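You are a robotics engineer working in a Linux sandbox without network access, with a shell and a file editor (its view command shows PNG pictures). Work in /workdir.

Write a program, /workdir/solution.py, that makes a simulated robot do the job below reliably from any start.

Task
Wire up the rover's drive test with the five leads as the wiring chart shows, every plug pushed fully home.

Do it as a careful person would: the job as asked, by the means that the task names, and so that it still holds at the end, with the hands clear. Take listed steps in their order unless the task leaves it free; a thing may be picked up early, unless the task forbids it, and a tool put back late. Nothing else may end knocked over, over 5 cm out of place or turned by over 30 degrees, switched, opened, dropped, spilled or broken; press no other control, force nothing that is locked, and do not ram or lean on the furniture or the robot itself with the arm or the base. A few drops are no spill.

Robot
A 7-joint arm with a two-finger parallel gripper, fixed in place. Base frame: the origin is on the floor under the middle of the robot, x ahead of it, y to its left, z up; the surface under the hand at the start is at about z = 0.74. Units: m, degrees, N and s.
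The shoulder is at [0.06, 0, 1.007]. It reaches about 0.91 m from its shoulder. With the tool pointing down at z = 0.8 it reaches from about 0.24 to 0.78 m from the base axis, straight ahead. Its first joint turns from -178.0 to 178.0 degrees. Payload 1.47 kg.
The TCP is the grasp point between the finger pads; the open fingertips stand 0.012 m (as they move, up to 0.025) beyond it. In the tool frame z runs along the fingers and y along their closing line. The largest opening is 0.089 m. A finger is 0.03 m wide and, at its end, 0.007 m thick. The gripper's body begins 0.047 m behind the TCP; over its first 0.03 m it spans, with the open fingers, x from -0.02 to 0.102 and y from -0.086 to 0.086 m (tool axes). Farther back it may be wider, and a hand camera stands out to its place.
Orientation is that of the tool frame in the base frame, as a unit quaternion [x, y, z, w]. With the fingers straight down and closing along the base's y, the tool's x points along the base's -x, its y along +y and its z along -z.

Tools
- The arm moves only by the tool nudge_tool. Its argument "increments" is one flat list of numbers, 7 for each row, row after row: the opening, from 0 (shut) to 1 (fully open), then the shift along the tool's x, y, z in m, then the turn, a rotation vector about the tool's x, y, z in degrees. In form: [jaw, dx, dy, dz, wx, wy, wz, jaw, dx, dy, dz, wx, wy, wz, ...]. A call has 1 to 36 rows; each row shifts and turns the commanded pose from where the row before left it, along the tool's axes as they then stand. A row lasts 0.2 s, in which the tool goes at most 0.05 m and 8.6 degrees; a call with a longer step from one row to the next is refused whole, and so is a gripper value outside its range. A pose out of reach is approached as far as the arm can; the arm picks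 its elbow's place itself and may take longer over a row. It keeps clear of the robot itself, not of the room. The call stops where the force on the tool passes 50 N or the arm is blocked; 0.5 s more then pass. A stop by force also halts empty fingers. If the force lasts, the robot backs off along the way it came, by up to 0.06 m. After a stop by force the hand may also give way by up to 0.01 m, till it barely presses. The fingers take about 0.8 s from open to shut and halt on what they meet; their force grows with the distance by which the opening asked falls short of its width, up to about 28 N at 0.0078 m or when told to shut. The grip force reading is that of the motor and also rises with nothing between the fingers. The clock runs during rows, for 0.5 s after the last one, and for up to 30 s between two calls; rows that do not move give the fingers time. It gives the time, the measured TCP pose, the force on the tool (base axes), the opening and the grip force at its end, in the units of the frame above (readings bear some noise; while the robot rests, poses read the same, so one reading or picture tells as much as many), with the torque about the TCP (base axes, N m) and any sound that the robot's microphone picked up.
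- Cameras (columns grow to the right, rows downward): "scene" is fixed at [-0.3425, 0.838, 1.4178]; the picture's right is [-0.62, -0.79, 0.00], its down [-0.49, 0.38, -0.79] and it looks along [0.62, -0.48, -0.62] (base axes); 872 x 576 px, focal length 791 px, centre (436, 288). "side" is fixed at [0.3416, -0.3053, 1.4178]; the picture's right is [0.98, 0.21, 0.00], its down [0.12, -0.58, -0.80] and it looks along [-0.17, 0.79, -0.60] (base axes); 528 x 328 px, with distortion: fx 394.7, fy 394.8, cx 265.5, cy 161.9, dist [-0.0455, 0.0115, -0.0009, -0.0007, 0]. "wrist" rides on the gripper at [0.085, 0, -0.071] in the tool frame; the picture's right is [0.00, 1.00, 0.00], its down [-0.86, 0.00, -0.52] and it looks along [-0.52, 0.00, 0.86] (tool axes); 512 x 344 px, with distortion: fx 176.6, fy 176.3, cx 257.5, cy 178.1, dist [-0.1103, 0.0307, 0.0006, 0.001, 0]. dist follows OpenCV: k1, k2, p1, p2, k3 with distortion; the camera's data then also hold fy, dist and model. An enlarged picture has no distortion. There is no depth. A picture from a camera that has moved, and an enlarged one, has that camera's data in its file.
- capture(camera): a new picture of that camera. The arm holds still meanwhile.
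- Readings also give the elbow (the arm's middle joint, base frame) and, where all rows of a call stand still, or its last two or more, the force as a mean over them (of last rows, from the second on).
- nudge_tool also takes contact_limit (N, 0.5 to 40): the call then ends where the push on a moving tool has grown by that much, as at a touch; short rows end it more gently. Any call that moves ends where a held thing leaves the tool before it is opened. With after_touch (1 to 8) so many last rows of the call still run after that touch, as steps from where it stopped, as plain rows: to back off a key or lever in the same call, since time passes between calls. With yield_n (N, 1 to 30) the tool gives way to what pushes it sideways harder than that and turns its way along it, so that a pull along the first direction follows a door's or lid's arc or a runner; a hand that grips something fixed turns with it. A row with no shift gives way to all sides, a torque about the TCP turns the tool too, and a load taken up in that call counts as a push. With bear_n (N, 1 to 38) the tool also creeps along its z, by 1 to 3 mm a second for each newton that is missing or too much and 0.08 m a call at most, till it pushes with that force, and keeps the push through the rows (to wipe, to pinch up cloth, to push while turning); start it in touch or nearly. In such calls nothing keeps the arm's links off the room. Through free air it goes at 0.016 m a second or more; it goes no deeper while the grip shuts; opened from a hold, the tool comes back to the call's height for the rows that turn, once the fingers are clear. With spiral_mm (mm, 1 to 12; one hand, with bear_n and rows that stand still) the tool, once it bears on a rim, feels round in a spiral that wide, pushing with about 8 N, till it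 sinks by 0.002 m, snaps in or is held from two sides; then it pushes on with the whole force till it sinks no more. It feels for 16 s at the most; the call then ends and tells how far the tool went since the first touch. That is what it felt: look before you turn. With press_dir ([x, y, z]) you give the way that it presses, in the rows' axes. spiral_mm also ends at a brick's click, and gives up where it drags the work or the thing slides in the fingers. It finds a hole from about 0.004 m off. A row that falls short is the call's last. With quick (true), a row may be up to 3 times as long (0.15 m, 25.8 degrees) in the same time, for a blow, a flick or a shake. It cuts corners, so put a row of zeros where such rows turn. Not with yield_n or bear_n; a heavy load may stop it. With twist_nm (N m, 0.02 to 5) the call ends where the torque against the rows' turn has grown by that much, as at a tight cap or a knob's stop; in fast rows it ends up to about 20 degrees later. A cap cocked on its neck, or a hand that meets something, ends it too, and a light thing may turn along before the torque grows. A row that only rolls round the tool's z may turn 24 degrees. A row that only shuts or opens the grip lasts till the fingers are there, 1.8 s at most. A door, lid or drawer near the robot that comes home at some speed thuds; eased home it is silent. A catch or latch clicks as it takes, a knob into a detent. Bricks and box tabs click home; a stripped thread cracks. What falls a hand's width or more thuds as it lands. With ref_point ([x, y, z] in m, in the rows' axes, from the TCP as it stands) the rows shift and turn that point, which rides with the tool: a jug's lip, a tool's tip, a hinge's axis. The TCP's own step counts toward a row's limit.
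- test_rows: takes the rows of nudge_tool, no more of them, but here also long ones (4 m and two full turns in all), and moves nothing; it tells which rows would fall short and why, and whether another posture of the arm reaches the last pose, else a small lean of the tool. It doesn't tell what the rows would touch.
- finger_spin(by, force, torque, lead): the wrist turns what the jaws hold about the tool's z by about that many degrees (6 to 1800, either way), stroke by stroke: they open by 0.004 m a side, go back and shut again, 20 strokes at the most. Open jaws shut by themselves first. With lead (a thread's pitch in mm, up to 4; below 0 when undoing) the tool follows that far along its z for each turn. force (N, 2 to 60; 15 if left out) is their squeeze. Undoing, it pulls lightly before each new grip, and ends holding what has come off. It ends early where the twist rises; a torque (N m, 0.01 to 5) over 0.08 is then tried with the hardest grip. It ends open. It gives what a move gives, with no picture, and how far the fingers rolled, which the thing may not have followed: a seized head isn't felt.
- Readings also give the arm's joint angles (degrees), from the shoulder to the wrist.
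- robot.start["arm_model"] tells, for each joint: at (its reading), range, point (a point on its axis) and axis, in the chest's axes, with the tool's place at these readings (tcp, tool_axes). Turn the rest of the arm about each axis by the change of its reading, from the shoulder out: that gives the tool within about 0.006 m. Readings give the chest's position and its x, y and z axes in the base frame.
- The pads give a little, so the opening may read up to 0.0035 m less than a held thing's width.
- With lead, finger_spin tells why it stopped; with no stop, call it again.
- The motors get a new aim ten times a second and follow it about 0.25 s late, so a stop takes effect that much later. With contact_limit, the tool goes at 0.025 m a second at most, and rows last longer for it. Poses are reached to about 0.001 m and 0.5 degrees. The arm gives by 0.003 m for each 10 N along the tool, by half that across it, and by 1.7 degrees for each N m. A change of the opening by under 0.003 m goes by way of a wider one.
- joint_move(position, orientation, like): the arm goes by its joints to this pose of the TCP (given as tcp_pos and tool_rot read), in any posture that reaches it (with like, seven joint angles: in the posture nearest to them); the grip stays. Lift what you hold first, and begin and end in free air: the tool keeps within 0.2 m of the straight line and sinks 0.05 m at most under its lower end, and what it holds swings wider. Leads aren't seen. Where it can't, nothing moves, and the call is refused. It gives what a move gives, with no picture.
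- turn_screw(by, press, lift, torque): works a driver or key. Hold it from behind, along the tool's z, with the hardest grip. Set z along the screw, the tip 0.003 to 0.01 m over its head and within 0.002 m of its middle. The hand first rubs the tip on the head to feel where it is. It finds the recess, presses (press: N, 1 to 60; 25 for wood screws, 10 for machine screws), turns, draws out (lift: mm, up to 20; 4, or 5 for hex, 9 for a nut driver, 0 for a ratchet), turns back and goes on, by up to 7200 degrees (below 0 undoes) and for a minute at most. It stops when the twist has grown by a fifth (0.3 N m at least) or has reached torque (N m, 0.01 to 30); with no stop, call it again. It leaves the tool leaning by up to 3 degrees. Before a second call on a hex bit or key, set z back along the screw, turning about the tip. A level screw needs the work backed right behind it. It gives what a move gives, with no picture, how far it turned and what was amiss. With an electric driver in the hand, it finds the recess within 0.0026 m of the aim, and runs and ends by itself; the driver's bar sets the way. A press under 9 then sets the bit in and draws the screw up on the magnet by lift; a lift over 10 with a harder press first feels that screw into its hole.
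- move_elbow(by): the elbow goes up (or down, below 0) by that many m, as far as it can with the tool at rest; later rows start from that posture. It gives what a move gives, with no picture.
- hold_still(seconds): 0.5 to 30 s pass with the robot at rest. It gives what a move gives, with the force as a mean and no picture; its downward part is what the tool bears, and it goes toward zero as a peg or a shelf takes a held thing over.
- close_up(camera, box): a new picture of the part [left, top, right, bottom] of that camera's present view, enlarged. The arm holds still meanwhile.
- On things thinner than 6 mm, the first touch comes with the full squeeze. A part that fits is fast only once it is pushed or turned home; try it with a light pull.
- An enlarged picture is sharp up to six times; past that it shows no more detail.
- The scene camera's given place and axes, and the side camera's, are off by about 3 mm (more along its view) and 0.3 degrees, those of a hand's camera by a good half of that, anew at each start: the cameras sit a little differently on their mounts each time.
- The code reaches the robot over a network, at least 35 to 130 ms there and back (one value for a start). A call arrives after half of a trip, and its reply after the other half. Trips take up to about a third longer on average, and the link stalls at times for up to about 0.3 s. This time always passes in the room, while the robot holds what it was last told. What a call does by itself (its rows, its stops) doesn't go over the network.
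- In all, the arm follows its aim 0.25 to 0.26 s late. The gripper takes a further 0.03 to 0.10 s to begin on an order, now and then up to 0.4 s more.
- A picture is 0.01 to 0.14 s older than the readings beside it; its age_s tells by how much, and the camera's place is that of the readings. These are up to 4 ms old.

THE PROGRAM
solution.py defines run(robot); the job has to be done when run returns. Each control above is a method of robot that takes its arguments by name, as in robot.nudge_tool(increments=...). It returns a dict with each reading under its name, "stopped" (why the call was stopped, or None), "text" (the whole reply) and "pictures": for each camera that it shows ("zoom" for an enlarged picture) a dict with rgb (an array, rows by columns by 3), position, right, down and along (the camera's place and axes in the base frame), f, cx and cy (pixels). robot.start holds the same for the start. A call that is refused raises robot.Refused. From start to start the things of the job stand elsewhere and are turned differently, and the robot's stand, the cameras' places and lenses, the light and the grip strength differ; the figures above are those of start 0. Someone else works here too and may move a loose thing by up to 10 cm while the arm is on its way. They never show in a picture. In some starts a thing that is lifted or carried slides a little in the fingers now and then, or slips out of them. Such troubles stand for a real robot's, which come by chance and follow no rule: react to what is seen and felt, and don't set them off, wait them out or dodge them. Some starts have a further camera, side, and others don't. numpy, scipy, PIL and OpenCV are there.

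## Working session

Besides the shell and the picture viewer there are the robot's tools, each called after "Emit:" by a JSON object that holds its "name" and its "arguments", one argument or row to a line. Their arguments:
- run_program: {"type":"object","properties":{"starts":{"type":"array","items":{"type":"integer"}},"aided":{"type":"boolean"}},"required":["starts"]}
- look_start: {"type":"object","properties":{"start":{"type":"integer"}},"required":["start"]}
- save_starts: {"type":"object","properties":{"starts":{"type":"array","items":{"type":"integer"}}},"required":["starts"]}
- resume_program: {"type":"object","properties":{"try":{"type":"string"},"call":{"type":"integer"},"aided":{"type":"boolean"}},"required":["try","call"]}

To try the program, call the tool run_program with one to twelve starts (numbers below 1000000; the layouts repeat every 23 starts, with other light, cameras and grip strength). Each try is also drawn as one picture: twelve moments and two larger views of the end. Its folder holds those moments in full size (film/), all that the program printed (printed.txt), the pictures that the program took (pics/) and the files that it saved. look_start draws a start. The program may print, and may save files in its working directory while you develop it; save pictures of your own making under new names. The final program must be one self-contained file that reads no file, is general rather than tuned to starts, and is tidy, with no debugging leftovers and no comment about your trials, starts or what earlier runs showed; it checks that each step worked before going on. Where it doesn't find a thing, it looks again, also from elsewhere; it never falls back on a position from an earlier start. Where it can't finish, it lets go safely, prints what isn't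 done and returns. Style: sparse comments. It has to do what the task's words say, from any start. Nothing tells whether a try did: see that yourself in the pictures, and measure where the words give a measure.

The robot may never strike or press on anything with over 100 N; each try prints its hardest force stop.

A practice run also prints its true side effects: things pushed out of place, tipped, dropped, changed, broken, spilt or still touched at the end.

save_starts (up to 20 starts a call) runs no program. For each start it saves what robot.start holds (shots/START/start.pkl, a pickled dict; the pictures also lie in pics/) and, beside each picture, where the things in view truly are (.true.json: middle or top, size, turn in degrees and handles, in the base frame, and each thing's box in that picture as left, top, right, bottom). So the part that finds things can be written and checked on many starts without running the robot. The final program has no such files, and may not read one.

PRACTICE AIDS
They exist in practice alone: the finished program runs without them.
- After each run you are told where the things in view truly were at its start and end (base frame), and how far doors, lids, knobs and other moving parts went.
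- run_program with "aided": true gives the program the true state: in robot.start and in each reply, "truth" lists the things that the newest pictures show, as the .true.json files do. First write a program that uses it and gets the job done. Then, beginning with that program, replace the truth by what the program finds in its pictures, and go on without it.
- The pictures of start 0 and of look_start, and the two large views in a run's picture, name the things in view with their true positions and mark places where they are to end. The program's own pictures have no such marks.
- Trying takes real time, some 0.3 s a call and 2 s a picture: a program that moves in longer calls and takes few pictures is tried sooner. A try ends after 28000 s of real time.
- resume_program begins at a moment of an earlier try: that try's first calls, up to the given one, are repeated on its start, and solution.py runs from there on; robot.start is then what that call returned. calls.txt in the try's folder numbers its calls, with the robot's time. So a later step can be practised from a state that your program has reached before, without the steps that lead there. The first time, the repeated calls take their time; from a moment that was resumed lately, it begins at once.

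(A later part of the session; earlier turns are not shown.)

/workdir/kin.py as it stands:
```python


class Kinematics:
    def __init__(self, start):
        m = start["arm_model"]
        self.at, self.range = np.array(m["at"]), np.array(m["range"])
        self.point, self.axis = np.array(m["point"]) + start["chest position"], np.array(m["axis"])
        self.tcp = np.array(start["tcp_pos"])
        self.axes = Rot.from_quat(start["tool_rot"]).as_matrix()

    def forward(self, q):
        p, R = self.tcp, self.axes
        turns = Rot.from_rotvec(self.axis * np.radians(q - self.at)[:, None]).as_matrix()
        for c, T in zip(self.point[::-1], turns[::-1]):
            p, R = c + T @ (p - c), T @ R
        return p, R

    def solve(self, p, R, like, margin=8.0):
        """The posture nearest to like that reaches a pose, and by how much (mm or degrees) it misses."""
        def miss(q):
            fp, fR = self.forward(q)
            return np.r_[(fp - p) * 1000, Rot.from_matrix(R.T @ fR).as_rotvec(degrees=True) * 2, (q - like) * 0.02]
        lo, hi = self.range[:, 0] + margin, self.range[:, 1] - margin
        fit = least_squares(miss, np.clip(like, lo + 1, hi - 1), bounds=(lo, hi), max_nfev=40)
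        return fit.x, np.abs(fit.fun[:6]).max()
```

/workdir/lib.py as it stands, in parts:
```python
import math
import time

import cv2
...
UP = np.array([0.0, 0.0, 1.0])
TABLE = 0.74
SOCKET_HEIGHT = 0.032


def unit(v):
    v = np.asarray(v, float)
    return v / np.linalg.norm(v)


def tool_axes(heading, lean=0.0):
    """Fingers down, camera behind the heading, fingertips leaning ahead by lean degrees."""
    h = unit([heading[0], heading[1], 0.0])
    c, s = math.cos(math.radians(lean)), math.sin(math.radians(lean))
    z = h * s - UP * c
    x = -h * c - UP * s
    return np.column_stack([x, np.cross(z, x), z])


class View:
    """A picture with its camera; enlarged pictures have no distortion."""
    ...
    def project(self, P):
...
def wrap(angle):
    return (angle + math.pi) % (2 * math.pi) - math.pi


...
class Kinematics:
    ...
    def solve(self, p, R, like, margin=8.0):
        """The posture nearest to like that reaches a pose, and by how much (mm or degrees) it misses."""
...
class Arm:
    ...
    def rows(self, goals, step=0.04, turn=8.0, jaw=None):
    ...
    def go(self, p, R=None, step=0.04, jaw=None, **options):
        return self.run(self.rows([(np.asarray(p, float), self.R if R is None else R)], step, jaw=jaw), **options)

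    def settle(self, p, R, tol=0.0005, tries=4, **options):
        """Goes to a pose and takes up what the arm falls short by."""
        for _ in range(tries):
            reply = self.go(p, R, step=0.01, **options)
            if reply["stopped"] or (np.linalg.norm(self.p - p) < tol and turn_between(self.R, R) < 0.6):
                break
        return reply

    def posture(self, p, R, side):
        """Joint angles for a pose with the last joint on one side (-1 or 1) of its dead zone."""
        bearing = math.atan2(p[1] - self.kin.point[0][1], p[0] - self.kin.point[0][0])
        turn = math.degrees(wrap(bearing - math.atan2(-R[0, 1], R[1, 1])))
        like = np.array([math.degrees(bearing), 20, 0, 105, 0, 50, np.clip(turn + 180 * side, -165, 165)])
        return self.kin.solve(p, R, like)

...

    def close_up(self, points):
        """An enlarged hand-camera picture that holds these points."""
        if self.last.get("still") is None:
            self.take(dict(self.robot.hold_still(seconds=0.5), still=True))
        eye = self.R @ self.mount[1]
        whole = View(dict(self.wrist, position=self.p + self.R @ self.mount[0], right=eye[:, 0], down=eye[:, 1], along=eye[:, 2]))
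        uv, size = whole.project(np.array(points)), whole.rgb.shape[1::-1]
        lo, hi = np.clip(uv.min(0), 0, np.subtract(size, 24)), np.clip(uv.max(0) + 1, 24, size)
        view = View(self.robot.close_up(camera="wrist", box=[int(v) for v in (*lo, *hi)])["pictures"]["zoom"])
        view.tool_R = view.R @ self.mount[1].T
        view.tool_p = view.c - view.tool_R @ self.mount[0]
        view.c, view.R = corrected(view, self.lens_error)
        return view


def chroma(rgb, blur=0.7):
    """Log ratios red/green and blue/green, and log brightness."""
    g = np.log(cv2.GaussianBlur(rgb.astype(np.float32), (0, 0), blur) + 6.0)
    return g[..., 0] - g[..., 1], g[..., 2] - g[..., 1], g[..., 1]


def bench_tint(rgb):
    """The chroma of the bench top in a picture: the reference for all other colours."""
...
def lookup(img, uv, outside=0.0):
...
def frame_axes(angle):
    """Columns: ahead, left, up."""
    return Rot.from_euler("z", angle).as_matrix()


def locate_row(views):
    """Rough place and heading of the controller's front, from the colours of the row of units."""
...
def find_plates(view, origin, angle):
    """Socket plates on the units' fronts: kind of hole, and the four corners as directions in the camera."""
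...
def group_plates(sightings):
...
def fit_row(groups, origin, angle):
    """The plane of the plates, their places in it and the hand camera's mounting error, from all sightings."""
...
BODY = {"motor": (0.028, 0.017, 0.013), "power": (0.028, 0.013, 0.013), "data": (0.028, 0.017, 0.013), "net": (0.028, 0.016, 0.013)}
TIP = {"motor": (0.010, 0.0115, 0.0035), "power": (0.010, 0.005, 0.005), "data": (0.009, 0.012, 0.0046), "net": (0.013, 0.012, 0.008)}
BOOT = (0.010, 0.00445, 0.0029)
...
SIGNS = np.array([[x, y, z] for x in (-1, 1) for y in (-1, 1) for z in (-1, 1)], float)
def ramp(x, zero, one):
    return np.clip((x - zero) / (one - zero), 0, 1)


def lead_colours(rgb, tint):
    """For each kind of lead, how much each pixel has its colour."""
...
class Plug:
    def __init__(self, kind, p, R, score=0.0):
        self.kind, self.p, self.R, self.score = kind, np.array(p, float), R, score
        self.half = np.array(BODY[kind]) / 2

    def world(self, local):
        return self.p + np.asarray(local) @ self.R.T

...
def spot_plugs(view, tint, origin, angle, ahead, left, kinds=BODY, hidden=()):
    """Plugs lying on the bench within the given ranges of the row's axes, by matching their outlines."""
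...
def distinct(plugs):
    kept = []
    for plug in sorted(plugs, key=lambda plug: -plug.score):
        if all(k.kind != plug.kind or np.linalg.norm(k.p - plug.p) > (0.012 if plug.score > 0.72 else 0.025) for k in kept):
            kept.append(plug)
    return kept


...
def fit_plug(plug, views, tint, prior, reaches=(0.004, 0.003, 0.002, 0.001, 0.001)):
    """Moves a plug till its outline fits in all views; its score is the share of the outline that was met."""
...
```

```bash
cd /workdir
python3 - <<'E'
import re
s=open('arm.py').read()
a=s.index('    def posture('); b=s.index('    def close_up(')
s=s[:a]+'''    def bearing(self, p):
        return math.atan2(p[1] - self.kin.point[0][1], p[0] - self.kin.point[0][0])

    def posture(self, p, R, side):
        """Joint angles for a pose with the last joint on one side (-1 or 1) of its dead zone, and their miss."""
        turn = math.degrees(wrap(self.bearing(p) - math.atan2(-R[0, 1], R[1, 1])))
        like = np.array([math.degrees(self.bearing(p)), 20, 0, 105, 0, 50, np.clip(turn + 180 * side, -165, 165)])
        return self.kin.solve(p, R, like)

    def reaches(self, p, R, side):
        q, miss = self.posture(p, R, side)
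        return miss < 1.0 and q[3] > 42 and abs(q[2]) < 62

    def easy_heading(self, p, heading, side):
        """The nearest heading that the last joint can take at p with the elbow up."""
        room = -side * wrap(self.bearing(p) - heading)
        return heading + side * max(0.0, math.radians(14) - room)

    def fly(self, p, R, side):
        """A move through free air that ends with the elbow up."""
        like = self.posture(p, R, side)[0]
        try:
            self.take(self.robot.joint_move(position=p.tolist(), orientation=Rot.from_matrix(R).as_quat().tolist(), like=like.tolist()))
        except self.robot.Refused:
            if self.q[6] * side < 60:
                by = 130 * side - self.q[6]
                n = math.ceil(abs(by) / 20)
                self.run([[self.jaw, 0, 0, 0, 0, 0, by / n]] * n)
            self.go(p, R)

    def grip(self, gap):
        return self.run([[min(gap / OPENING, 1.0), 0, 0, 0, 0, 0, 0]])

    def force(self):
        return np.array(self.take(dict(self.robot.hold_still(seconds=0.5), still=True))["contact_force"])

'''+s[b:]
s=s.replace('''            self.take(dict(self.robot.hold_still(seconds=0.5), still=True))
        eye''','''            self.force()
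        eye''')
open('arm.py','w').write(s)
s=open('base.py').read()
s=s.replace("SOCKET_HEIGHT = 0.032\n","SOCKET_HEIGHT = 0.032\nOPENING = 0.089\n").replace("import time\n","")
s=s.replace('''    h = unit([heading[0], heading[1], 0.0])
''','''    h = np.array([math.cos(heading), math.sin(heading), 0.0])
''')
open('base.py','w').write(s)
E
cat > plan.py <<'E'


SOCKETS = [("LEFT motor", "motor"), ("BATTERY OUT", "power"), ("BATTERY CHARGE", "power"), ("CONTROLLER A", "motor"),
           ("CONTROLLER POWER", "power"), ("CONTROLLER DATA", "data"), ("CONTROLLER B", "motor"), ("COMPUTER DATA 1", "data"),
           ("COMPUTER DATA 2", "data"), ("COMPUTER NET", "net"), ("RIGHT motor", "motor"), ("SCANNER NET", "net")]
CHART = [(0, 3), (1, 4), (5, 8), (9, 11), (6, 10)]
CABLE = 0.31
FINGER_REACH, FINGER_HALF, FINGER_THICK = 0.0253, 0.015, 0.007


def cable_path(a, b):
    """Roughly where the cable between two plugs lies."""
    t = np.linspace(0, 1, 50)[:, None]
    start, end = (plug.world([-plug.half[0] - BOOT[0], 0, 0]) for plug in (a, b))
    for bow in np.arange(0.02, 0.25, 0.005):
        path = (1 - t) ** 2 * ((1 + 2 * t) * start - 3 * t * bow * a.R[:, 0]) + t ** 2 * ((3 - 2 * t) * end - 3 * (1 - t) * bow * b.R[:, 0])
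        if np.linalg.norm(np.diff(path, axis=0), axis=1).sum() > CABLE:
            break
    return path


def nearness(plug, points, clear):
    """1 if any point lies over the plug's body, down to 0 where all are clear of it by that much."""
    local = np.abs(((points - plug.p) * [1, 1, 0]) @ frame_axes(plug.heading))[:, :2]
    return float(ramp(np.linalg.norm(np.maximum(local - plug.half[:2], 0), axis=1).min(), clear, 0.002))


def best_order(loose, seats, trouble):
    """The order of the sockets in which the fewest plugs get covered, crowded or dragged before their turn."""
    order = list(loose)

    def poses(pair, done):
        return [loose[s] if s in loose and s not in done else seats[s] for s in pair]

    @functools.lru_cache(None)
    def hindrance(socket, pair, done):
        ends = poses(pair, done)
        if socket in pair:
            if any(s not in loose or s in done for s in pair):
                return 0.0
            ends = poses(pair, {socket})
            span = (ends[0].p - ends[1].p) @ seats[socket].R
            return 1.5 * ramp(span[1], 0.07, -0.02) + 1.5 * ramp(np.linalg.norm(span), 0.19, 0.3)
        bodies = np.concatenate([end.world(np.linspace(-0.024, 0.024, 9)[:, None] * [1, 0, 0]) for end in ends])
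        moved = any(s not in loose or s in done for s in pair)
        return (2.0 if moved else 0.5) * nearness(loose[socket], cable_path(*ends), 0.025) + 2.0 * nearness(loose[socket], bodies, 0.025)

    @functools.lru_cache(None)
    def rest(done):
        choices = []
        for socket in order:
            if socket not in done:
                cost, later = rest(done | {socket})
                cost += sum(hindrance(socket, pair, done & frozenset(pair)) for pair in CHART)
                choices.append((cost + (0 if done else trouble.get(socket, 0)), (socket,) + later))
        return min(choices, default=(0.0, ()))

    return rest(frozenset())[1]


class Grip:
    """A hold across a plug's body: lean, how far the fingers reach past its middle and stay over its underside, room at each side."""

    def __init__(self, plug, lean, front=0.0112, sole=0.0012, room=(0.005, 0.005)):
        lean = max(lean + math.degrees(math.asin(plug.R[2, 0])), 2.0)
        s, c = math.sin(math.radians(lean)), math.cos(math.radians(lean))
        self.plug, self.R = plug, tool_axes(plug.heading, lean)
        self.width = 2 * plug.half[1:] @ np.abs(self.R[:, 1] @ plug.R[:, 1:])
        self.gap = self.width + sum(room)
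        self.p = plug.p + frame_axes(plug.heading) @ [front - FINGER_REACH * s - FINGER_HALF * c, (room[0] - room[1]) / 2, 0]
        self.p[2] = max(TABLE, plug.p[2] - plug.half[2]) + sole + FINGER_REACH * c + FINGER_HALF * s

    def swept(self):
        """Points in the space that the fingers pass through beside the plug."""
        grid = np.mgrid[-0.015:0.0151:0.0015, -0.036:0.0361:0.001, 0:0.04:0.0015].reshape(3, -1).T
        outer = self.gap / 2 + FINGER_THICK + 0.0005 + 0.008 * (grid[:, 2] > 0.022)
        points = self.p + (grid * [1, 1, -1] + [0, 0, FINGER_REACH]) @ self.R.T
        return points[(np.abs(grid[:, 1]) < outer) & (np.abs((points - self.plug.p) @ self.R[:, 1]) > self.width / 2 + 0.002)]


def best_grip(plug, lean, views, tint, wall):
    """The hold whose fingers meet the least of what all views show to be there, and how much that is."""
    masks = []
    for view in views:
        dark = chroma(view.rgb)[2] - tint[2] < -1.4
        masks.append(np.max([*lead_colours(view.rgb, tint).values(), dark], 0).astype(np.float32))
    choices = []
    for front, dislike in ((0.0112, 0), (0.007, 12), (0.002, 30)):
        for sole, weak in ((0.0012, 0), (0.0046, 10)):
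            for room in itertools.product((0.005, 0.0022), repeat=2):
                grip = Grip(plug, lean, front, sole, room)
                points = grip.swept()
                taken = np.min([lookup(m, v.project(points), 1.0) for v, m in zip(views, masks)], 0) > 0.6
                grip.crowding = int((taken | wall(points)).sum())
                choices.append((grip.crowding + dislike + weak + 1500 * (0.01 - sum(room)), len(choices), grip))
    return min(choices)[2]
E
cat > job.py <<'E'


class Setback(Exception):
    """A step did not work; the job goes on from a fresh look."""


class Job:
    def __init__(self, robot):
        self.robot, self.arm = robot, Arm(robot)
        self.side, self.held = -1, None
        self.seated, self.trouble = set(), {}

    def place(self, origin, angle):
        self.origin, self.angle, self.A = origin, angle, frame_axes(angle)

    def at(self, ahead, left, up):
        return self.origin + self.A @ [ahead, left, up]

    def local(self, p):
        return (p - self.origin) @ self.A

    def rise(self):
        arm = self.arm
        here = self.local(arm.p)
        if here[2] < 0.14:
            arm.go(self.at(*here[:2], 0.14), step=0.02)

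    def stand(self, side, left=-0.06):
        """Brings the hand high over the leads, with the last joint on one side."""
        self.rise()
        p = self.at(-0.15, left, 0.22)
        for self.side in [self.side] * (side != self.side) + [side]:
            self.arm.fly(p, tool_axes(self.arm.easy_heading(p, self.angle, self.side)), self.side)

    def look(self, eye, lean, points, heading=None):
        """A close-up of these points with the camera at eye."""
        arm = self.arm
        heading = self.angle if heading is None else heading
        for _ in range(2):
            heading = arm.easy_heading(eye - tool_axes(heading, lean) @ arm.mount[0], heading, self.side)
        R = tool_axes(heading, lean)
        arm.fly(eye - R @ arm.mount[0], R, self.side)
        return arm.close_up(points)

    def easy_side(self, p):
        return -1 if wrap(self.arm.bearing(p) - self.angle) > 0 else 1

    def survey(self):
        arm = self.arm
        self.place(*locate_row([View(self.robot.start["pictures"][c]) for c in ("scene", "wrist")])[1:])
        self.stand(-1, self.local(arm.kin.point[0])[1] + 0.12)
        view = arm.close_up([self.at(x, y, 0) for x in (-0.3, 0.05) for y in (-0.45, 0.4)])
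        self.tint = bench_tint(view.rgb)
        self.place(*locate_row([view])[1:])
        seen = []
        for side, left, back, up, lean, half, turn in (
                (-1, 0.0, 0.15, 0.26, 0, 0.1, 0), (-1, 0.26, 0.17, 0.16, 18, 0.1, 0), (-1, 0.16, 0.16, 0.16, 15, 0.13, 0),
                (-1, 0.04, 0.16, 0.2, 10, 0.12, -25), (1, -0.39, 0.17, 0.16, 18, 0.1, 0), (1, -0.29, 0.16, 0.16, 15, 0.13, 0),
                (1, -0.19, 0.16, 0.2, 10, 0.12, 25), (1, -0.08, 0.16, 0.16, 15, 0.13, 0)):
            if side != self.side:
                self.stand(side)
            points = [self.at(0, left + y, z) for z in (0, 0.06) for y in (-half, half)]
            view = self.look(self.at(-back, left, up), lean, points, self.angle + math.radians(turn))
            seen += find_plates(view, self.origin, self.angle)
        groups = group_plates(seen)
        if [g[0]["kind"] for g in groups] != [kind for _, kind in SOCKETS]:
            raise Setback("the sockets were not all found")
        origin, angle, lefts, arm.lens_error, _ = fit_row(groups, self.origin, self.angle)
        self.place(origin, angle)
        self.seats = [Plug(kind, self.at(-BODY[kind][0] / 2, left, SOCKET_HEIGHT), self.A) for (_, kind), left in zip(SOCKETS, lefts)]

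    def spot(self, view, ahead, left, kinds=BODY):
        return spot_plugs(view, self.tint, self.origin, self.angle, ahead, left, kinds, [self.seats[s] for s in self.seated])

    def overview(self):
        """The loose plugs, by the socket that each is meant for."""
        found = []
        for middle, strips in ((-0.06, (0.21, -0.06, -0.33)), (0.15, (0.3, 0.05)), (-0.27, (-0.17, -0.42))):
            self.stand(self.side if middle == -0.06 else self.easy_side(self.at(-0.15, middle, 0)), middle)
            for left in strips:
                view = self.arm.close_up([self.at(x, left + y, 0) for x in (-0.25, 0.0) for y in (-0.17, 0.17)])
                found += self.spot(view, (-0.33, 0.0), (left - 0.25, left + 0.25))
            loose = self.assign(distinct(found))
            if len(loose) + len(self.seated) == 10 and min(plug.score for plug in loose.values()) > 0.62:
                break
        return loose

    def assign(self, found):
        loose = {}
        for kind in BODY:
            sockets = [s for pair in CHART for s in pair if SOCKETS[s][1] == kind and s not in self.seated]
            plugs = [plug for plug in found if plug.kind == kind][:len(sockets)]
            plugs.sort(key=lambda plug: -self.local(plug.p)[1])
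            if len(plugs) == len(sockets):
                loose.update(zip(sockets, plugs))
        return loose

    def tool_for(self, plug, held):
        """The tool's pose that brings the held plug to the pose of this one."""
        R = plug.R @ held.R.T
        return plug.p - R @ held.p, R

    def posture_for(self, plug, socket):
        """The least lean, and the side of the last joint, with which the arm reaches both the plug and its socket."""
        for lean in (8, 12, 16, 20, 24, 28):
            grips = [Grip(plug, lean), Grip(self.seats[socket], lean)]
            turns = [wrap(self.arm.bearing(g.p) - g.plug.heading) for g in grips]
            first = -1 if sum(turns) > 0 else 1
            for side in (first, -first):
                if all(self.arm.reaches(g.p, g.R, side) for g in grips):
                    return lean, side
        raise Setback("no posture reaches both plug and socket")

    def inspect(self, plug, lean):
        """Measures a plug from three places and returns the best hold on it, with the hand just over that."""
        arm = self.arm
        heading = self.angle + np.clip(wrap(plug.heading - self.angle), -0.4, 0.4)
        eye = plug.p + UP * 0.205 - frame_axes(heading)[:, 0] * 0.205 * math.tan(math.radians(lean - 4))
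        box = plug.p + SIGNS * [0.04, 0.04, 0.005]
        views = [self.look(eye, lean, box, heading)]
        ahead, left, _ = self.local(plug.p)
        near = self.spot(views[0], (ahead - 0.05, ahead + 0.05), (left - 0.05, left + 0.05), [plug.kind])
        near = [p for p in near if np.linalg.norm(p.p - plug.p) < 0.025]
        if not near:
            raise Setback("the plug is not where it was seen")
        inward = np.sign(self.local(arm.kin.point[0])[1] - left)
        views.append(self.look(eye + self.A @ [-0.02, 0.1 * inward, -0.02], lean, box, heading))
        plug = self.measure(near[0], views)
        grip = Grip(plug, lean)
        arm.run(arm.rows([(grip.p + UP * 0.1, grip.R), (grip.p + UP * 0.05, grip.R)], 0.02, jaw=grip.gap / OPENING))
        views.append(arm.close_up(plug.world(SIGNS * [0.035, 0.035, 0.01])))
        plug = self.measure(plug, views)
        return best_grip(plug, lean, views, self.tint, lambda points: self.local(points)[:, 0] > -0.002)

    def measure(self, plug, views):
        plug = fit_plug(plug, views, self.tint, on_bench)
        if plug.score < 0.55:
            raise Setback("the plug's outline does not fit")
        return plug

    def hand_view(self):
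        return self.arm.close_up(self.arm.p + self.held.world(SIGNS * [0.032, 0.015, 0.01]) @ self.arm.R.T)

    def take(self, grip):
        arm, plug = self.arm, grip.plug
        arm.go(grip.p + UP * 0.016, grip.R, step=0.006, jaw=grip.gap / OPENING, contact_limit=8)
        arm.settle(grip.p + UP * 0.016, grip.R, contact_limit=8)
        arm.go(grip.p, grip.R, step=0.002, contact_limit=5)
        if arm.p[2] > grip.p[2] + 0.004:
            raise Setback("the fingers met something on the way down")
        arm.grip(0)
        along = unit(plug.R[:, 0] @ arm.R * [1, 0, 1])
        self.held = Plug(plug.kind, (plug.p - arm.p) @ arm.R * [1, 0, 1], np.column_stack([along, [0, 1, 0], np.cross(along, [0, 1, 0])]))
        self.taken_at = Plug(plug.kind, plug.p, frame_axes(plug.heading))
        self.first_view = self.hand_view()
        if abs(arm.last["finger_gap"] - 2 * plug.half[1]) > 0.0018:
            self.let_go()
            raise Setback("the fingers did not close on the plug's sides")

    def let_go(self):
        arm = self.arm
        arm.grip(max(arm.last["finger_gap"], 0.013) + 0.008)
        self.held = None
        arm.go(arm.p + UP * 0.03 + arm.R[:, 0] * 0.004, step=0.008)

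    def tip_pose(self, socket, depth, up=0.0):
        seat = self.seats[socket]
        return self.tool_for(Plug(seat.kind, seat.world([depth - TIP[seat.kind][0], 0, up]), seat.R), self.held)

    def shortfall(self, socket):
        """How far the held plug still is from its seat, along the socket."""
        return (self.seats[socket].p - self.arm.p - self.arm.R @ self.held.p) @ self.A[:, 0]

    def carry(self, socket):
        arm = self.arm
        p, R = self.tip_pose(socket, -0.015, 0.028)
        arm.run(arm.rows([(np.r_[arm.p[:2], p[2]], arm.R)], 0.008) )
        arm.go(p, R, step=0.015)
        arm.go(*self.tip_pose(socket, -0.015), step=0.005, contact_limit=8)
        self.hand_view()
        if arm.last["finger_gap"] < 0.008:
            self.held = None
            raise Setback("the plug slipped out")

    def insert(self, socket):
        arm, ahead = self.arm, self.A[:, 0]
        length = TIP[SOCKETS[socket][1]][0]
        arm.settle(*self.tip_pose(socket, -0.004), contact_limit=8)
        self.hand_view()
        rest = np.array(arm.last["contact_force"])
        arm.go(arm.p + ahead * 0.009, step=0.0008, contact_limit=7)
        if self.shortfall(socket) > length - 0.002:
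            arm.go(arm.p - ahead * 0.015, step=0.003)
            raise Setback("the tip did not enter")
        arm.go(arm.p + ahead * (self.shortfall(socket) + 0.012), step=0.001, contact_limit=16)
        short = self.shortfall(socket)
        for _ in range(3):
            push = (rest - arm.force()) @ ahead
            if push < 3:
                break
            arm.go(arm.p - ahead * push / 3000, step=0.002)
        self.let_go()

    def seated_gap(self, socket):
        seat = self.seats[socket]
        self.rise()
        view = self.look(seat.world([-0.035, 0, 0.19]), 12, seat.world(SIGNS * 0.025))

        def in_socket(plug):
            return np.r_[((plug.p - seat.p) @ seat.R)[1:] / 0.0003, Rot.from_matrix(seat.R.T @ plug.R).as_rotvec(degrees=True)]

        plug = fit_plug(seat, [view], self.tint, in_socket)
        return plug

    def plug_in(self, plug, socket):
        lean, side = self.posture_for(plug, socket)
        if side != self.side:
            self.stand(side)
        self.take(self.inspect(plug, lean))
        self.carry(socket)
        self.insert(socket)
        fit = self.seated_gap(socket)
        if fit.score > 0.5 and abs((fit.p - self.seats[socket].p) @ self.A[:, 0]) < 0.0015:
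            self.seated.add(socket)
        else:
            raise Setback("the plug is not home")

    def set_down(self):
        arm = self.arm
        p, R = self.tool_for(self.taken_at, self.held)
        arm.go(np.r_[arm.p[:2], p[2] + 0.055], step=0.008)
        arm.go(p + UP * 0.055, R, step=0.015)
        arm.go(p + UP * 0.015, R, step=0.008, contact_limit=6)
        arm.go(p, R, step=0.0015, contact_limit=3)
        self.let_go()

    def work(self):
        self.survey()
        for _ in range(16):
            if len(self.seated) == 10:
                break
            loose = self.overview()
            if not loose:
                break
            socket = best_order(loose, self.seats, self.trouble)[0]
            try:
                self.plug_in(loose[socket], socket)
            except Setback as why:
                print(f"{SOCKETS[socket][0]}: {why}")
                self.trouble[socket] = self.trouble.get(socket, 0) + 1.5
                if self.held:
                    self.set_down()
        self.stand(self.side)


def run(robot):
    Job(robot).work()
E
python3 - <<'E'
s=open('/workdir/base.py').read()
s=s.replace("import math\n","import functools\nimport itertools\nimport math\n")
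open('/workdir/base.py','w').write(s)
s=open('/workdir/plugs.py').read()
s=s.replace("""        self.half = np.array(BODY[kind]) / 2
""","""        self.half = np.array(BODY[kind]) / 2
        self.heading = math.atan2(R[1, 0], R[0, 0])
""")
open('/workdir/plugs.py','w').write(s)
E
cat > mk.sh <<'E'
cat base.py kin.py arm.py see.py plates.py plugs.py plan.py job.py > lib.py
cat lib.py dev.py > solution.py
E
cat > dev.py <<'E'


import pickle, traceback
np.set_printoptions(suppress=True, linewidth=220, precision=1)
LOG = {"views": []}
NAMES = {"motor": "yellow motor plug", "power": "red power plug", "data": "white data plug", "net": "blue network plug"}


class Proxy:
    def __init__(self, robot):
        self._r, self.start, self.Refused, self.n, self.truth, self.heard, self.verbose = robot, robot.start, robot.Refused, 0, None, [], False

    def __getattr__(self, name):
        f = getattr(self._r, name)
        def call(**k):
            try:
                r = f(**k)
            except self.Refused as e:
                print("    refused", name, str(e)[:100]); raise
            self.n += 1
            if r.get("truth") is not None: self.truth = r["truth"]
            if r.get("heard"): self.heard.append(r["heard"])
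            if r.get("stopped") or r.get("heard"): print("    #%d" % self.n, name, str(r.get("stopped"))[:90], r.get("heard"), r.get("contact_force"))
            return r
        return call


def true_plug(j, kind, p):
    t = j.robot.truth
    if not t: return None
    t = t["things"] if isinstance(t, dict) else t
    c = [x for x in t if x["name"] == NAMES[kind]]
    return min(c, key=lambda x: np.linalg.norm(x["centre"] - p)) if c else None


def versus(j, plug):
    t = true_plug(j, plug.kind, plug.p)
    if t is None: return ""
    mid = plug.world([(TIP[plug.kind][0] - 0.010) / 2, 0, 0])
    return "true-est %s yaw %.0f tilt %s z %s" % ((t["centre"] - mid) @ frame_axes(plug.heading) * 1000, (t.get("yaw", 0) + 90 - math.degrees(plug.heading) + 90) % 180 - 90, t.get("tilt"), t.get("foot_top_z"))


def hook(name, after):
    old = getattr(Job, name)
    def new(self, *a, **k):
        r = old(self, *a, **k)
        after(self, r, *a)
        return r
    setattr(Job, name, new)


def desc(j, p):
    return "%s %s y%.0f p%.0f r%.0f s%.2f" % (p.kind, j.local(p.p) * 1000, math.degrees(wrap(p.heading - j.angle)), *np.degrees(np.arcsin(p.R[2, :2])), p.score)


def now(j):
    return Plug(j.held.kind, j.arm.p + j.arm.R @ j.held.p, j.arm.R @ j.held.R)


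def on_hand(j, v):
    LOG["views"][-1]["held"] = (j.held.kind, j.held.p, j.held.R); LOG["views"][-1]["truth"] = true_plug(j, j.held.kind, now(j).p)
    print("   hand #%d" % j.robot.n, "gap %.1f" % (j.arm.last["finger_gap"] * 1000), "F", j.arm.last["contact_force"] @ j.A, "q", j.arm.q[[2, 3, 6]], versus(j, now(j)))


hook("survey", lambda j, r: (LOG.update(origin=j.origin, angle=j.angle, tint=j.tint, seats=[s.p for s in j.seats]), print("survey", j.origin * 1000, math.degrees(j.angle), j.arm.lens_error * 1000)))
hook("overview", lambda j, r: print("#%d t%.0f over" % (j.robot.n, j.arm.last["clock"]), " ".join("%d:(%.0f,%.0f,%.0f,%.2f)" % (s, *j.local(p.p)[:2] * 1000, math.degrees(wrap(p.heading - j.angle)), p.score) for s, p in r.items())))
hook("posture_for", lambda j, r, plug, s: print(" ->", s, SOCKETS[s][0], "lean, side", r))
hook("inspect", lambda j, g, *a: print("   grip #%d" % j.robot.n, desc(j, g.plug), "crowd", g.crowding, "gap %.1f" % (g.gap * 1000), "off", (g.p - Grip(g.plug, a[1]).p) @ frame_axes(g.plug.heading) * 1000, versus(j, g.plug)))
hook("hand_view", on_hand)
hook("shortfall", lambda j, r, s: print("   short #%d" % j.robot.n, (now(j).p - j.seats[s].p) @ j.A * 1000, "F", j.arm.last["contact_force"] @ j.A))
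hook("seated_gap", lambda j, f, s: print("   seat #%d" % j.robot.n, (f.p - j.seats[s].p) @ j.A * 1000, "s%.2f" % f.score, versus(j, j.seats[s])))
_close = Arm.close_up


def close_up(self, points):
    v = _close(self, points)
    LOG["views"].append(dict({k: x for k, x in vars(v).items() if k != "rgb"}, n=self.robot.n, truth_all=self.robot.truth))
    return v


Arm.close_up = close_up
_run = run


def run(robot):
    try:
        _run(Proxy(robot))
    except Exception:
        traceback.print_exc(file=__import__("sys").stdout)
    pickle.dump(LOG, open("log.pkl", "wb"))
    print("\n" * 3 + "." * 3000)
E
sed -i 's/    print("\\n" \* 3 + "." \* 3000)//' dev.py
sh mk.sh; python3 -c "import solution"
```

```text
(no output)
```

Emit:
{"name": "run_program", "arguments": {
  "starts": [6,2],
  "aided": true
}}

```text
start 6: the program ran to its end; ended at 653 s after 503 calls; force stops 0; side effects: none; picture: runs/011_start6/film.png
truly, at the start (base frame, m): yellow motor lead middle [0.211, 0.471, 0.743]; yellow motor plug middle [0.242, 0.579, 0.746], turned -40.0 degrees; yellow motor plug middle [0.311, 0.521, 0.746], turned -40.0 degrees; red power lead middle [0.306, 0.389, 0.743]; red power plug middle [0.349, 0.492, 0.746], turned -46.0 degrees; red power plug middle [0.411, 0.427, 0.746], turned -46.0 degrees; white data lead middle [0.365, 0.24, 0.743]; white data plug middle [0.421, 0.337, 0.746], turned -53.0 degrees; white data plug middle [0.475, 0.264, 0.746], turned -53.0 degrees; blue network lead middle [0.503, 0.163, 0.743]; blue network plug middle [0.551, 0.266, 0.746], turned -48.0 degrees; blue network plug middle [0.611, 0.199, 0.746], turned -48.0 degrees; yellow motor lead middle [0.649, 0.023, 0.743]; yellow motor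 plug middle [0.643, 0.135, 0.746], turned -21.0 degrees; yellow motor plug middle [0.727, 0.103, 0.746], turned -21.0 degrees
truly, at the end (base frame, m): yellow motor lead middle [0.285, 0.475, 0.759]; yellow motor plug middle [0.269, 0.616, 0.772], turned -45.0 degrees; yellow motor plug middle [0.425, 0.46, 0.772], turned -45.0 degrees; red power lead middle [0.329, 0.422, 0.755]; red power plug middle [0.333, 0.551, 0.772], turned -45.0 degrees; red power plug middle [0.458, 0.427, 0.772], turned -45.0 degrees; white data lead middle [0.394, 0.295, 0.749]; white data plug middle [0.49, 0.394, 0.772], turned -45.0 degrees; white data plug middle [0.477, 0.265, 0.746], turned -64.0 degrees; blue network lead middle [0.639, 0.111, 0.755]; blue network plug middle [0.646, 0.241, 0.772], turned -45.0 degrees; blue network plug middle [0.769, 0.118, 0.772], turned -45.0 degrees; yellow motor lead middle [0.559, 0.215, 0.759]; yellow motor plug middle [0.523, 0.362, 0.772], turned -45.0 degrees; yellow motor plug middle [0.704, 0.181, 0.772], turned -45.0 degrees
tor [ -59.8 -295.4    6.5] y-20 p-1 r-2 s1.00 crowd 0 gap 24.5 off [0.  1.4 0. ] true-est [-0.5 -0.3 -0.5] yaw -0 tilt 90 z [0.74, 0.753]
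   hand #399 gap 17.3 F [-0.4  0.7  0.6] q [ -3.3 101.5 166.8] true-est [0.3 0.4 0.5] yaw 0 tilt 90 z [0.74, 0.753]
   hand #404 gap 17.0 F [-0.3 -0.3 -1.2] q [ -0.3 116.2 170.8] true-est [ 0.3 -0.5 -0.1] yaw 0 tilt 91 z [0.765, 0.779]
   hand #410 gap 17.0 F [ 0.4 -0.3 -0.5] q [ -0.1 113.7 170.6] true-est [ 0.4 -0.   0.1] yaw 0 tilt 91 z [0.765, 0.779]
   short #411 [-7.1 -0.4 -0.6] F [-4.5  0.1  1. ]
   short #411 [-7.1 -0.4 -0.6] F [-4.5  0.1  1. ]
    #412 nudge_tool stopped in row 16: the force on the tool changed by as much as was asked; the commanded po snap [-0.1, -0.9, 0.0]
   short #412 [-0.3 -0.4 -0.2] F [-0.7 -0.6  0. ]
   seat #421 [-0.3 -0.2  0. ] s1.00 true-est [-0.2 -0.1  0. ] yaw -0 tilt 91 z [0.765, 0.779]
#426 t556 over 1:(-43,147,11,0.80) 8:(-114,-104,-21,0.88)
 -> 1 BATTERY OUT lean, side (8, -1)
   grip #437 power [-43.5 147.5   7.5] y10 p-0 r-0 s1.00 crowd 0 gap 23.0 off [0. 0. 0.] true-est [ 0.4 -0.5 -1.5] yaw -0 tilt 90 z [0.74, 0.753]
   hand #443 gap 12.7 F [1.  0.6 0.3] q [  11.6  113.7 -166. ] true-est [-0.2 -0.1 -0.5] yaw -0 tilt 90 z [0.74, 0.753]
   hand #448 gap 12.7 F [ 0.1 -0.3 -0.2] q [  11.6  108.5 -149.3] true-est [-0.4 -0.3 -1.3] yaw -0 tilt 90 z [0.764, 0.777]
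   hand #452 gap 12.7 F [-0.8  0.1 -0.1] q [  11.5  105.6 -149.3] true-est [ 0.2 -0.1 -1.2] yaw 0 tilt 90 z [0.765, 0.778]
   short #453 [-7.5 -0.   0.6] F [-3.1  0.   1.1]
   short #453 [-7.5 -0.   0.6] F [-3.1  0.   1.1]
    #454 nudge_tool stopped in row 15: the force on the tool changed by as much as was asked; the commanded po snap [0.2, -0.8, -0.4]
   short #454 [-0.  -0.   0.8] F [-0.4 -0.7 -0.4]
   seat #461 [0.1 0.  0. ] s1.00 true-est [-0.8 -0.1  0. ] yaw -0 tilt 90 z [0.765, 0.779]
#466 t610 over 8:(-286,50,-101,0.63)
 -> 8 COMPUTER DATA 2 lean, side (8, -1)
COMPUTER DATA 2: the plug is not where it was seen
#474 t618 over 8:(-287,50,-101,0.66)
 -> 8 COMPUTER DATA 2 lean, side (8, -1)
COMPUTER DATA 2: the plug is not where it was seen
#482 t627 over 8:(-286,51,-101,0.64)
 -> 8 COMPUTER DATA 2 lean, side (8, -1)
COMPUTER DATA 2: the plug is not where it was seen
#490 t636 over 8:(-287,51,-101,0.66)
 -> 8 COMPUTER DATA 2 lean, side (8, -1)
COMPUTER DATA 2: the plug is not where it was seen
#498 t645 over 8:(-287,51,-101,0.66)
 -> 8 COMPUTER DATA 2 lean, side (8, -1)
COMPUTER DATA 2: the plug is not where it was seen

start 2: the program ran to its end; ended at 901 s after 680 calls; force stops 1, the hardest at 50 N; side effects: none; picture: runs/011_start2/film.png
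truly, at the start (base frame, m): yellow motor lead middle [0.138, 0.623, 0.743]; yellow motor plug middle [0.192, 0.722, 0.746], turned -52.0 degrees; yellow motor plug middle [0.247, 0.651, 0.746], turned -52.0 degrees; red power lead middle [0.265, 0.491, 0.743]; red power plug middle [0.328, 0.581, 0.746], turned -58.0 degrees; red power plug middle [0.377, 0.505, 0.746], turned -58.0 degrees; white data lead middle [0.3, 0.399, 0.744]; white data plug middle [0.313, 0.511, 0.747], turned -30.0 degrees; white data plug middle [0.392, 0.462, 0.746], turned -31.0 degrees; blue network lead middle [0.403, 0.264, 0.743]; blue network plug middle [0.477, 0.351, 0.746], turned -64.0 degrees; blue network plug middle [0.517, 0.27, 0.746], turned -64.0 degrees; yellow motor lead middle [0.535, 0.157, 0.743]; yellow motor plug middle [0.617, 0.233, 0.746], turned -71.0 degrees; yellow motor plug middle [0.647, 0.148, 0.746], turned -71.0 degrees
truly, at the end (base frame, m): yellow motor lead middle [0.25, 0.581, 0.757]; yellow motor plug middle [0.234, 0.722, 0.772], turned -45.0 degrees; yellow motor plug middle [0.39, 0.566, 0.772], turned -45.0 degrees; red power lead middle [0.313, 0.518, 0.754]; red power plug middle [0.298, 0.657, 0.772], turned -44.0 degrees; red power plug middle [0.423, 0.533, 0.772], turned -45.0 degrees; white data lead middle [0.459, 0.359, 0.752]; white data plug middle [0.34, 0.464, 0.748], turned 34.0 degrees; white data plug middle [0.5, 0.388, 0.75], turned -14.0 degrees; blue network lead middle [0.588, 0.262, 0.761]; blue network plug middle [0.734, 0.225, 0.772], turned -45.0 degrees; blue network plug middle [0.534, 0.211, 0.746], turned -150.0 degrees; yellow motor lead middle [0.403, 0.499, 0.773]; yellow motor plug middle [0.493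, 0.448, 0.746], turned 91.0 degrees; yellow motor plug middle [0.495, 0.573, 0.825], turned 138.0 degrees; wiring chart middle [0.64, 0.71, 0.873], turned -32.0 degrees
 the force on the tool changed by as much as was asked; the commanded po snap [-1.7, -1.8, 1.6]
   short #567 [0.2 1.4 0.1] F [-2.5 -0.1  1.6]
   seat #576 [0.  0.2 0. ] s1.00 true-est [-1.3  0.7  0. ] yaw -0 tilt 89 z [0.765, 0.779]
#581 t771 over 6:(-74,-144,-93,0.82) 5:(-121,58,59,0.88) 11:(-26,-148,-29,0.85)
 -> 5 CONTROLLER DATA lean, side (8, 1)
CONTROLLER DATA: the plug's outline does not fit
#595 t791 over 6:(-74,-143,-93,0.82) 5:(-285,-170,99,0.64) 11:(-25,-148,-29,0.82)
 -> 11 SCANNER NET lean, side (20, 1)
   grip #604 net [ -27.3 -147.7    6.4] y-31 p-1 r1 s0.88 crowd 0 gap 26.2 off [0. 0. 0.] true-est [-1.1  0.2 -0.4] yaw 0 tilt 90 z [0.74, 0.753]
   hand #613 gap 16.0 F [-0.4 -1.2  1.5] q [-61.2 104.7 171.5] true-est [-1.   0.3  0.6] yaw 0 tilt 90 z [0.74, 0.753]
   hand #618 gap 16.0 F [ 0.9  0.8 -1.2] q [-52.   88.8 110.1] true-est [-1.5 -0.1  0. ] yaw -0 tilt 91 z [0.765, 0.779]
   hand #624 gap 16.0 F [-0.6  0.1 -0.7] q [-52.6  85.6 111.6] true-est [-1.6  0.3 -0.1] yaw -0 tilt 90 z [0.764, 0.778]
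   short #625 [-9.2  0.7 -0.1] F [-2.   0.4  0.1]
   short #625 [-9.2  0.7 -0.1] F [-2.   0.4  0.1]
    #626 nudge_tool stopped in row 18: the force on the tool changed by as much as was asked; the commanded po snap [-0.6, -0.3, -0.3]
   short #626 [ 0.5  0.5 -0. ] F [-0.6  0.2 -0.3]
    refused joint_move it found no way there; nothing moved
   seat #633 [ 0.3 -0.   0. ] s1.00 true-est [-0.2  0.8  0. ] yaw -0 tilt 90 z [0.765, 0.779]
#638 t845 over 6:(-104,-234,-101,0.83) 5:(-68,-127,43,0.86)
 -> 6 CONTROLLER B lean, side (8, -1)
   grip #649 motor [-105.5 -230.9   11.8] y-98 p-6 r-36 s0.69 crowd 548 gap 28.6 off [ 0.  -1.4  0. ] true-est [-1.1 -0.7  0.2] yaw -5 tilt 84 z [0.739, 0.764]
   hand #655 gap 17.7 F [1.3 0.1 2.5] q [ -9.8 107.5 -97.4] true-est [-7.5  0.9 -3.8] yaw 0 tilt 90 z [0.74, 0.756]
   hand #660 gap 17.7 F [ 0.1 -0.6 -0.3] q [  12.3  104.2 -168.7] true-est [-7.1  0.2 -5.2] yaw 1 tilt 96 z [0.756, 0.777]
   hand #665 gap 17.7 F [-0.6 -0.8 -0.5] q [  12.3  101.2 -169. ] true-est [-7.5  0.6 -5.1] yaw 1 tilt 96 z [0.757, 0.778]
   short #666 [-6.4 -0.4 -1.3] F [-0.6 -0.2 -0.9]
   short #666 [-6.4 -0.4 -1.3] F [-0.6 -0.2 -0.9]
    #667 nudge_tool stopped in row 11: the force on the tool changed by as much as was asked; the commanded po None [-1.2, -0.5, -0.8]
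   short #667 [-3.7 -0.  -1.2] F [-1.2  0.5 -0.8]
   seat #674 [0. 0. 0.] s0.00 true-est [-11.3 -17.1 -26. ] yaw -44 tilt 90 z [0.74, 0.753]
CONTROLLER B: the plug is not home
```

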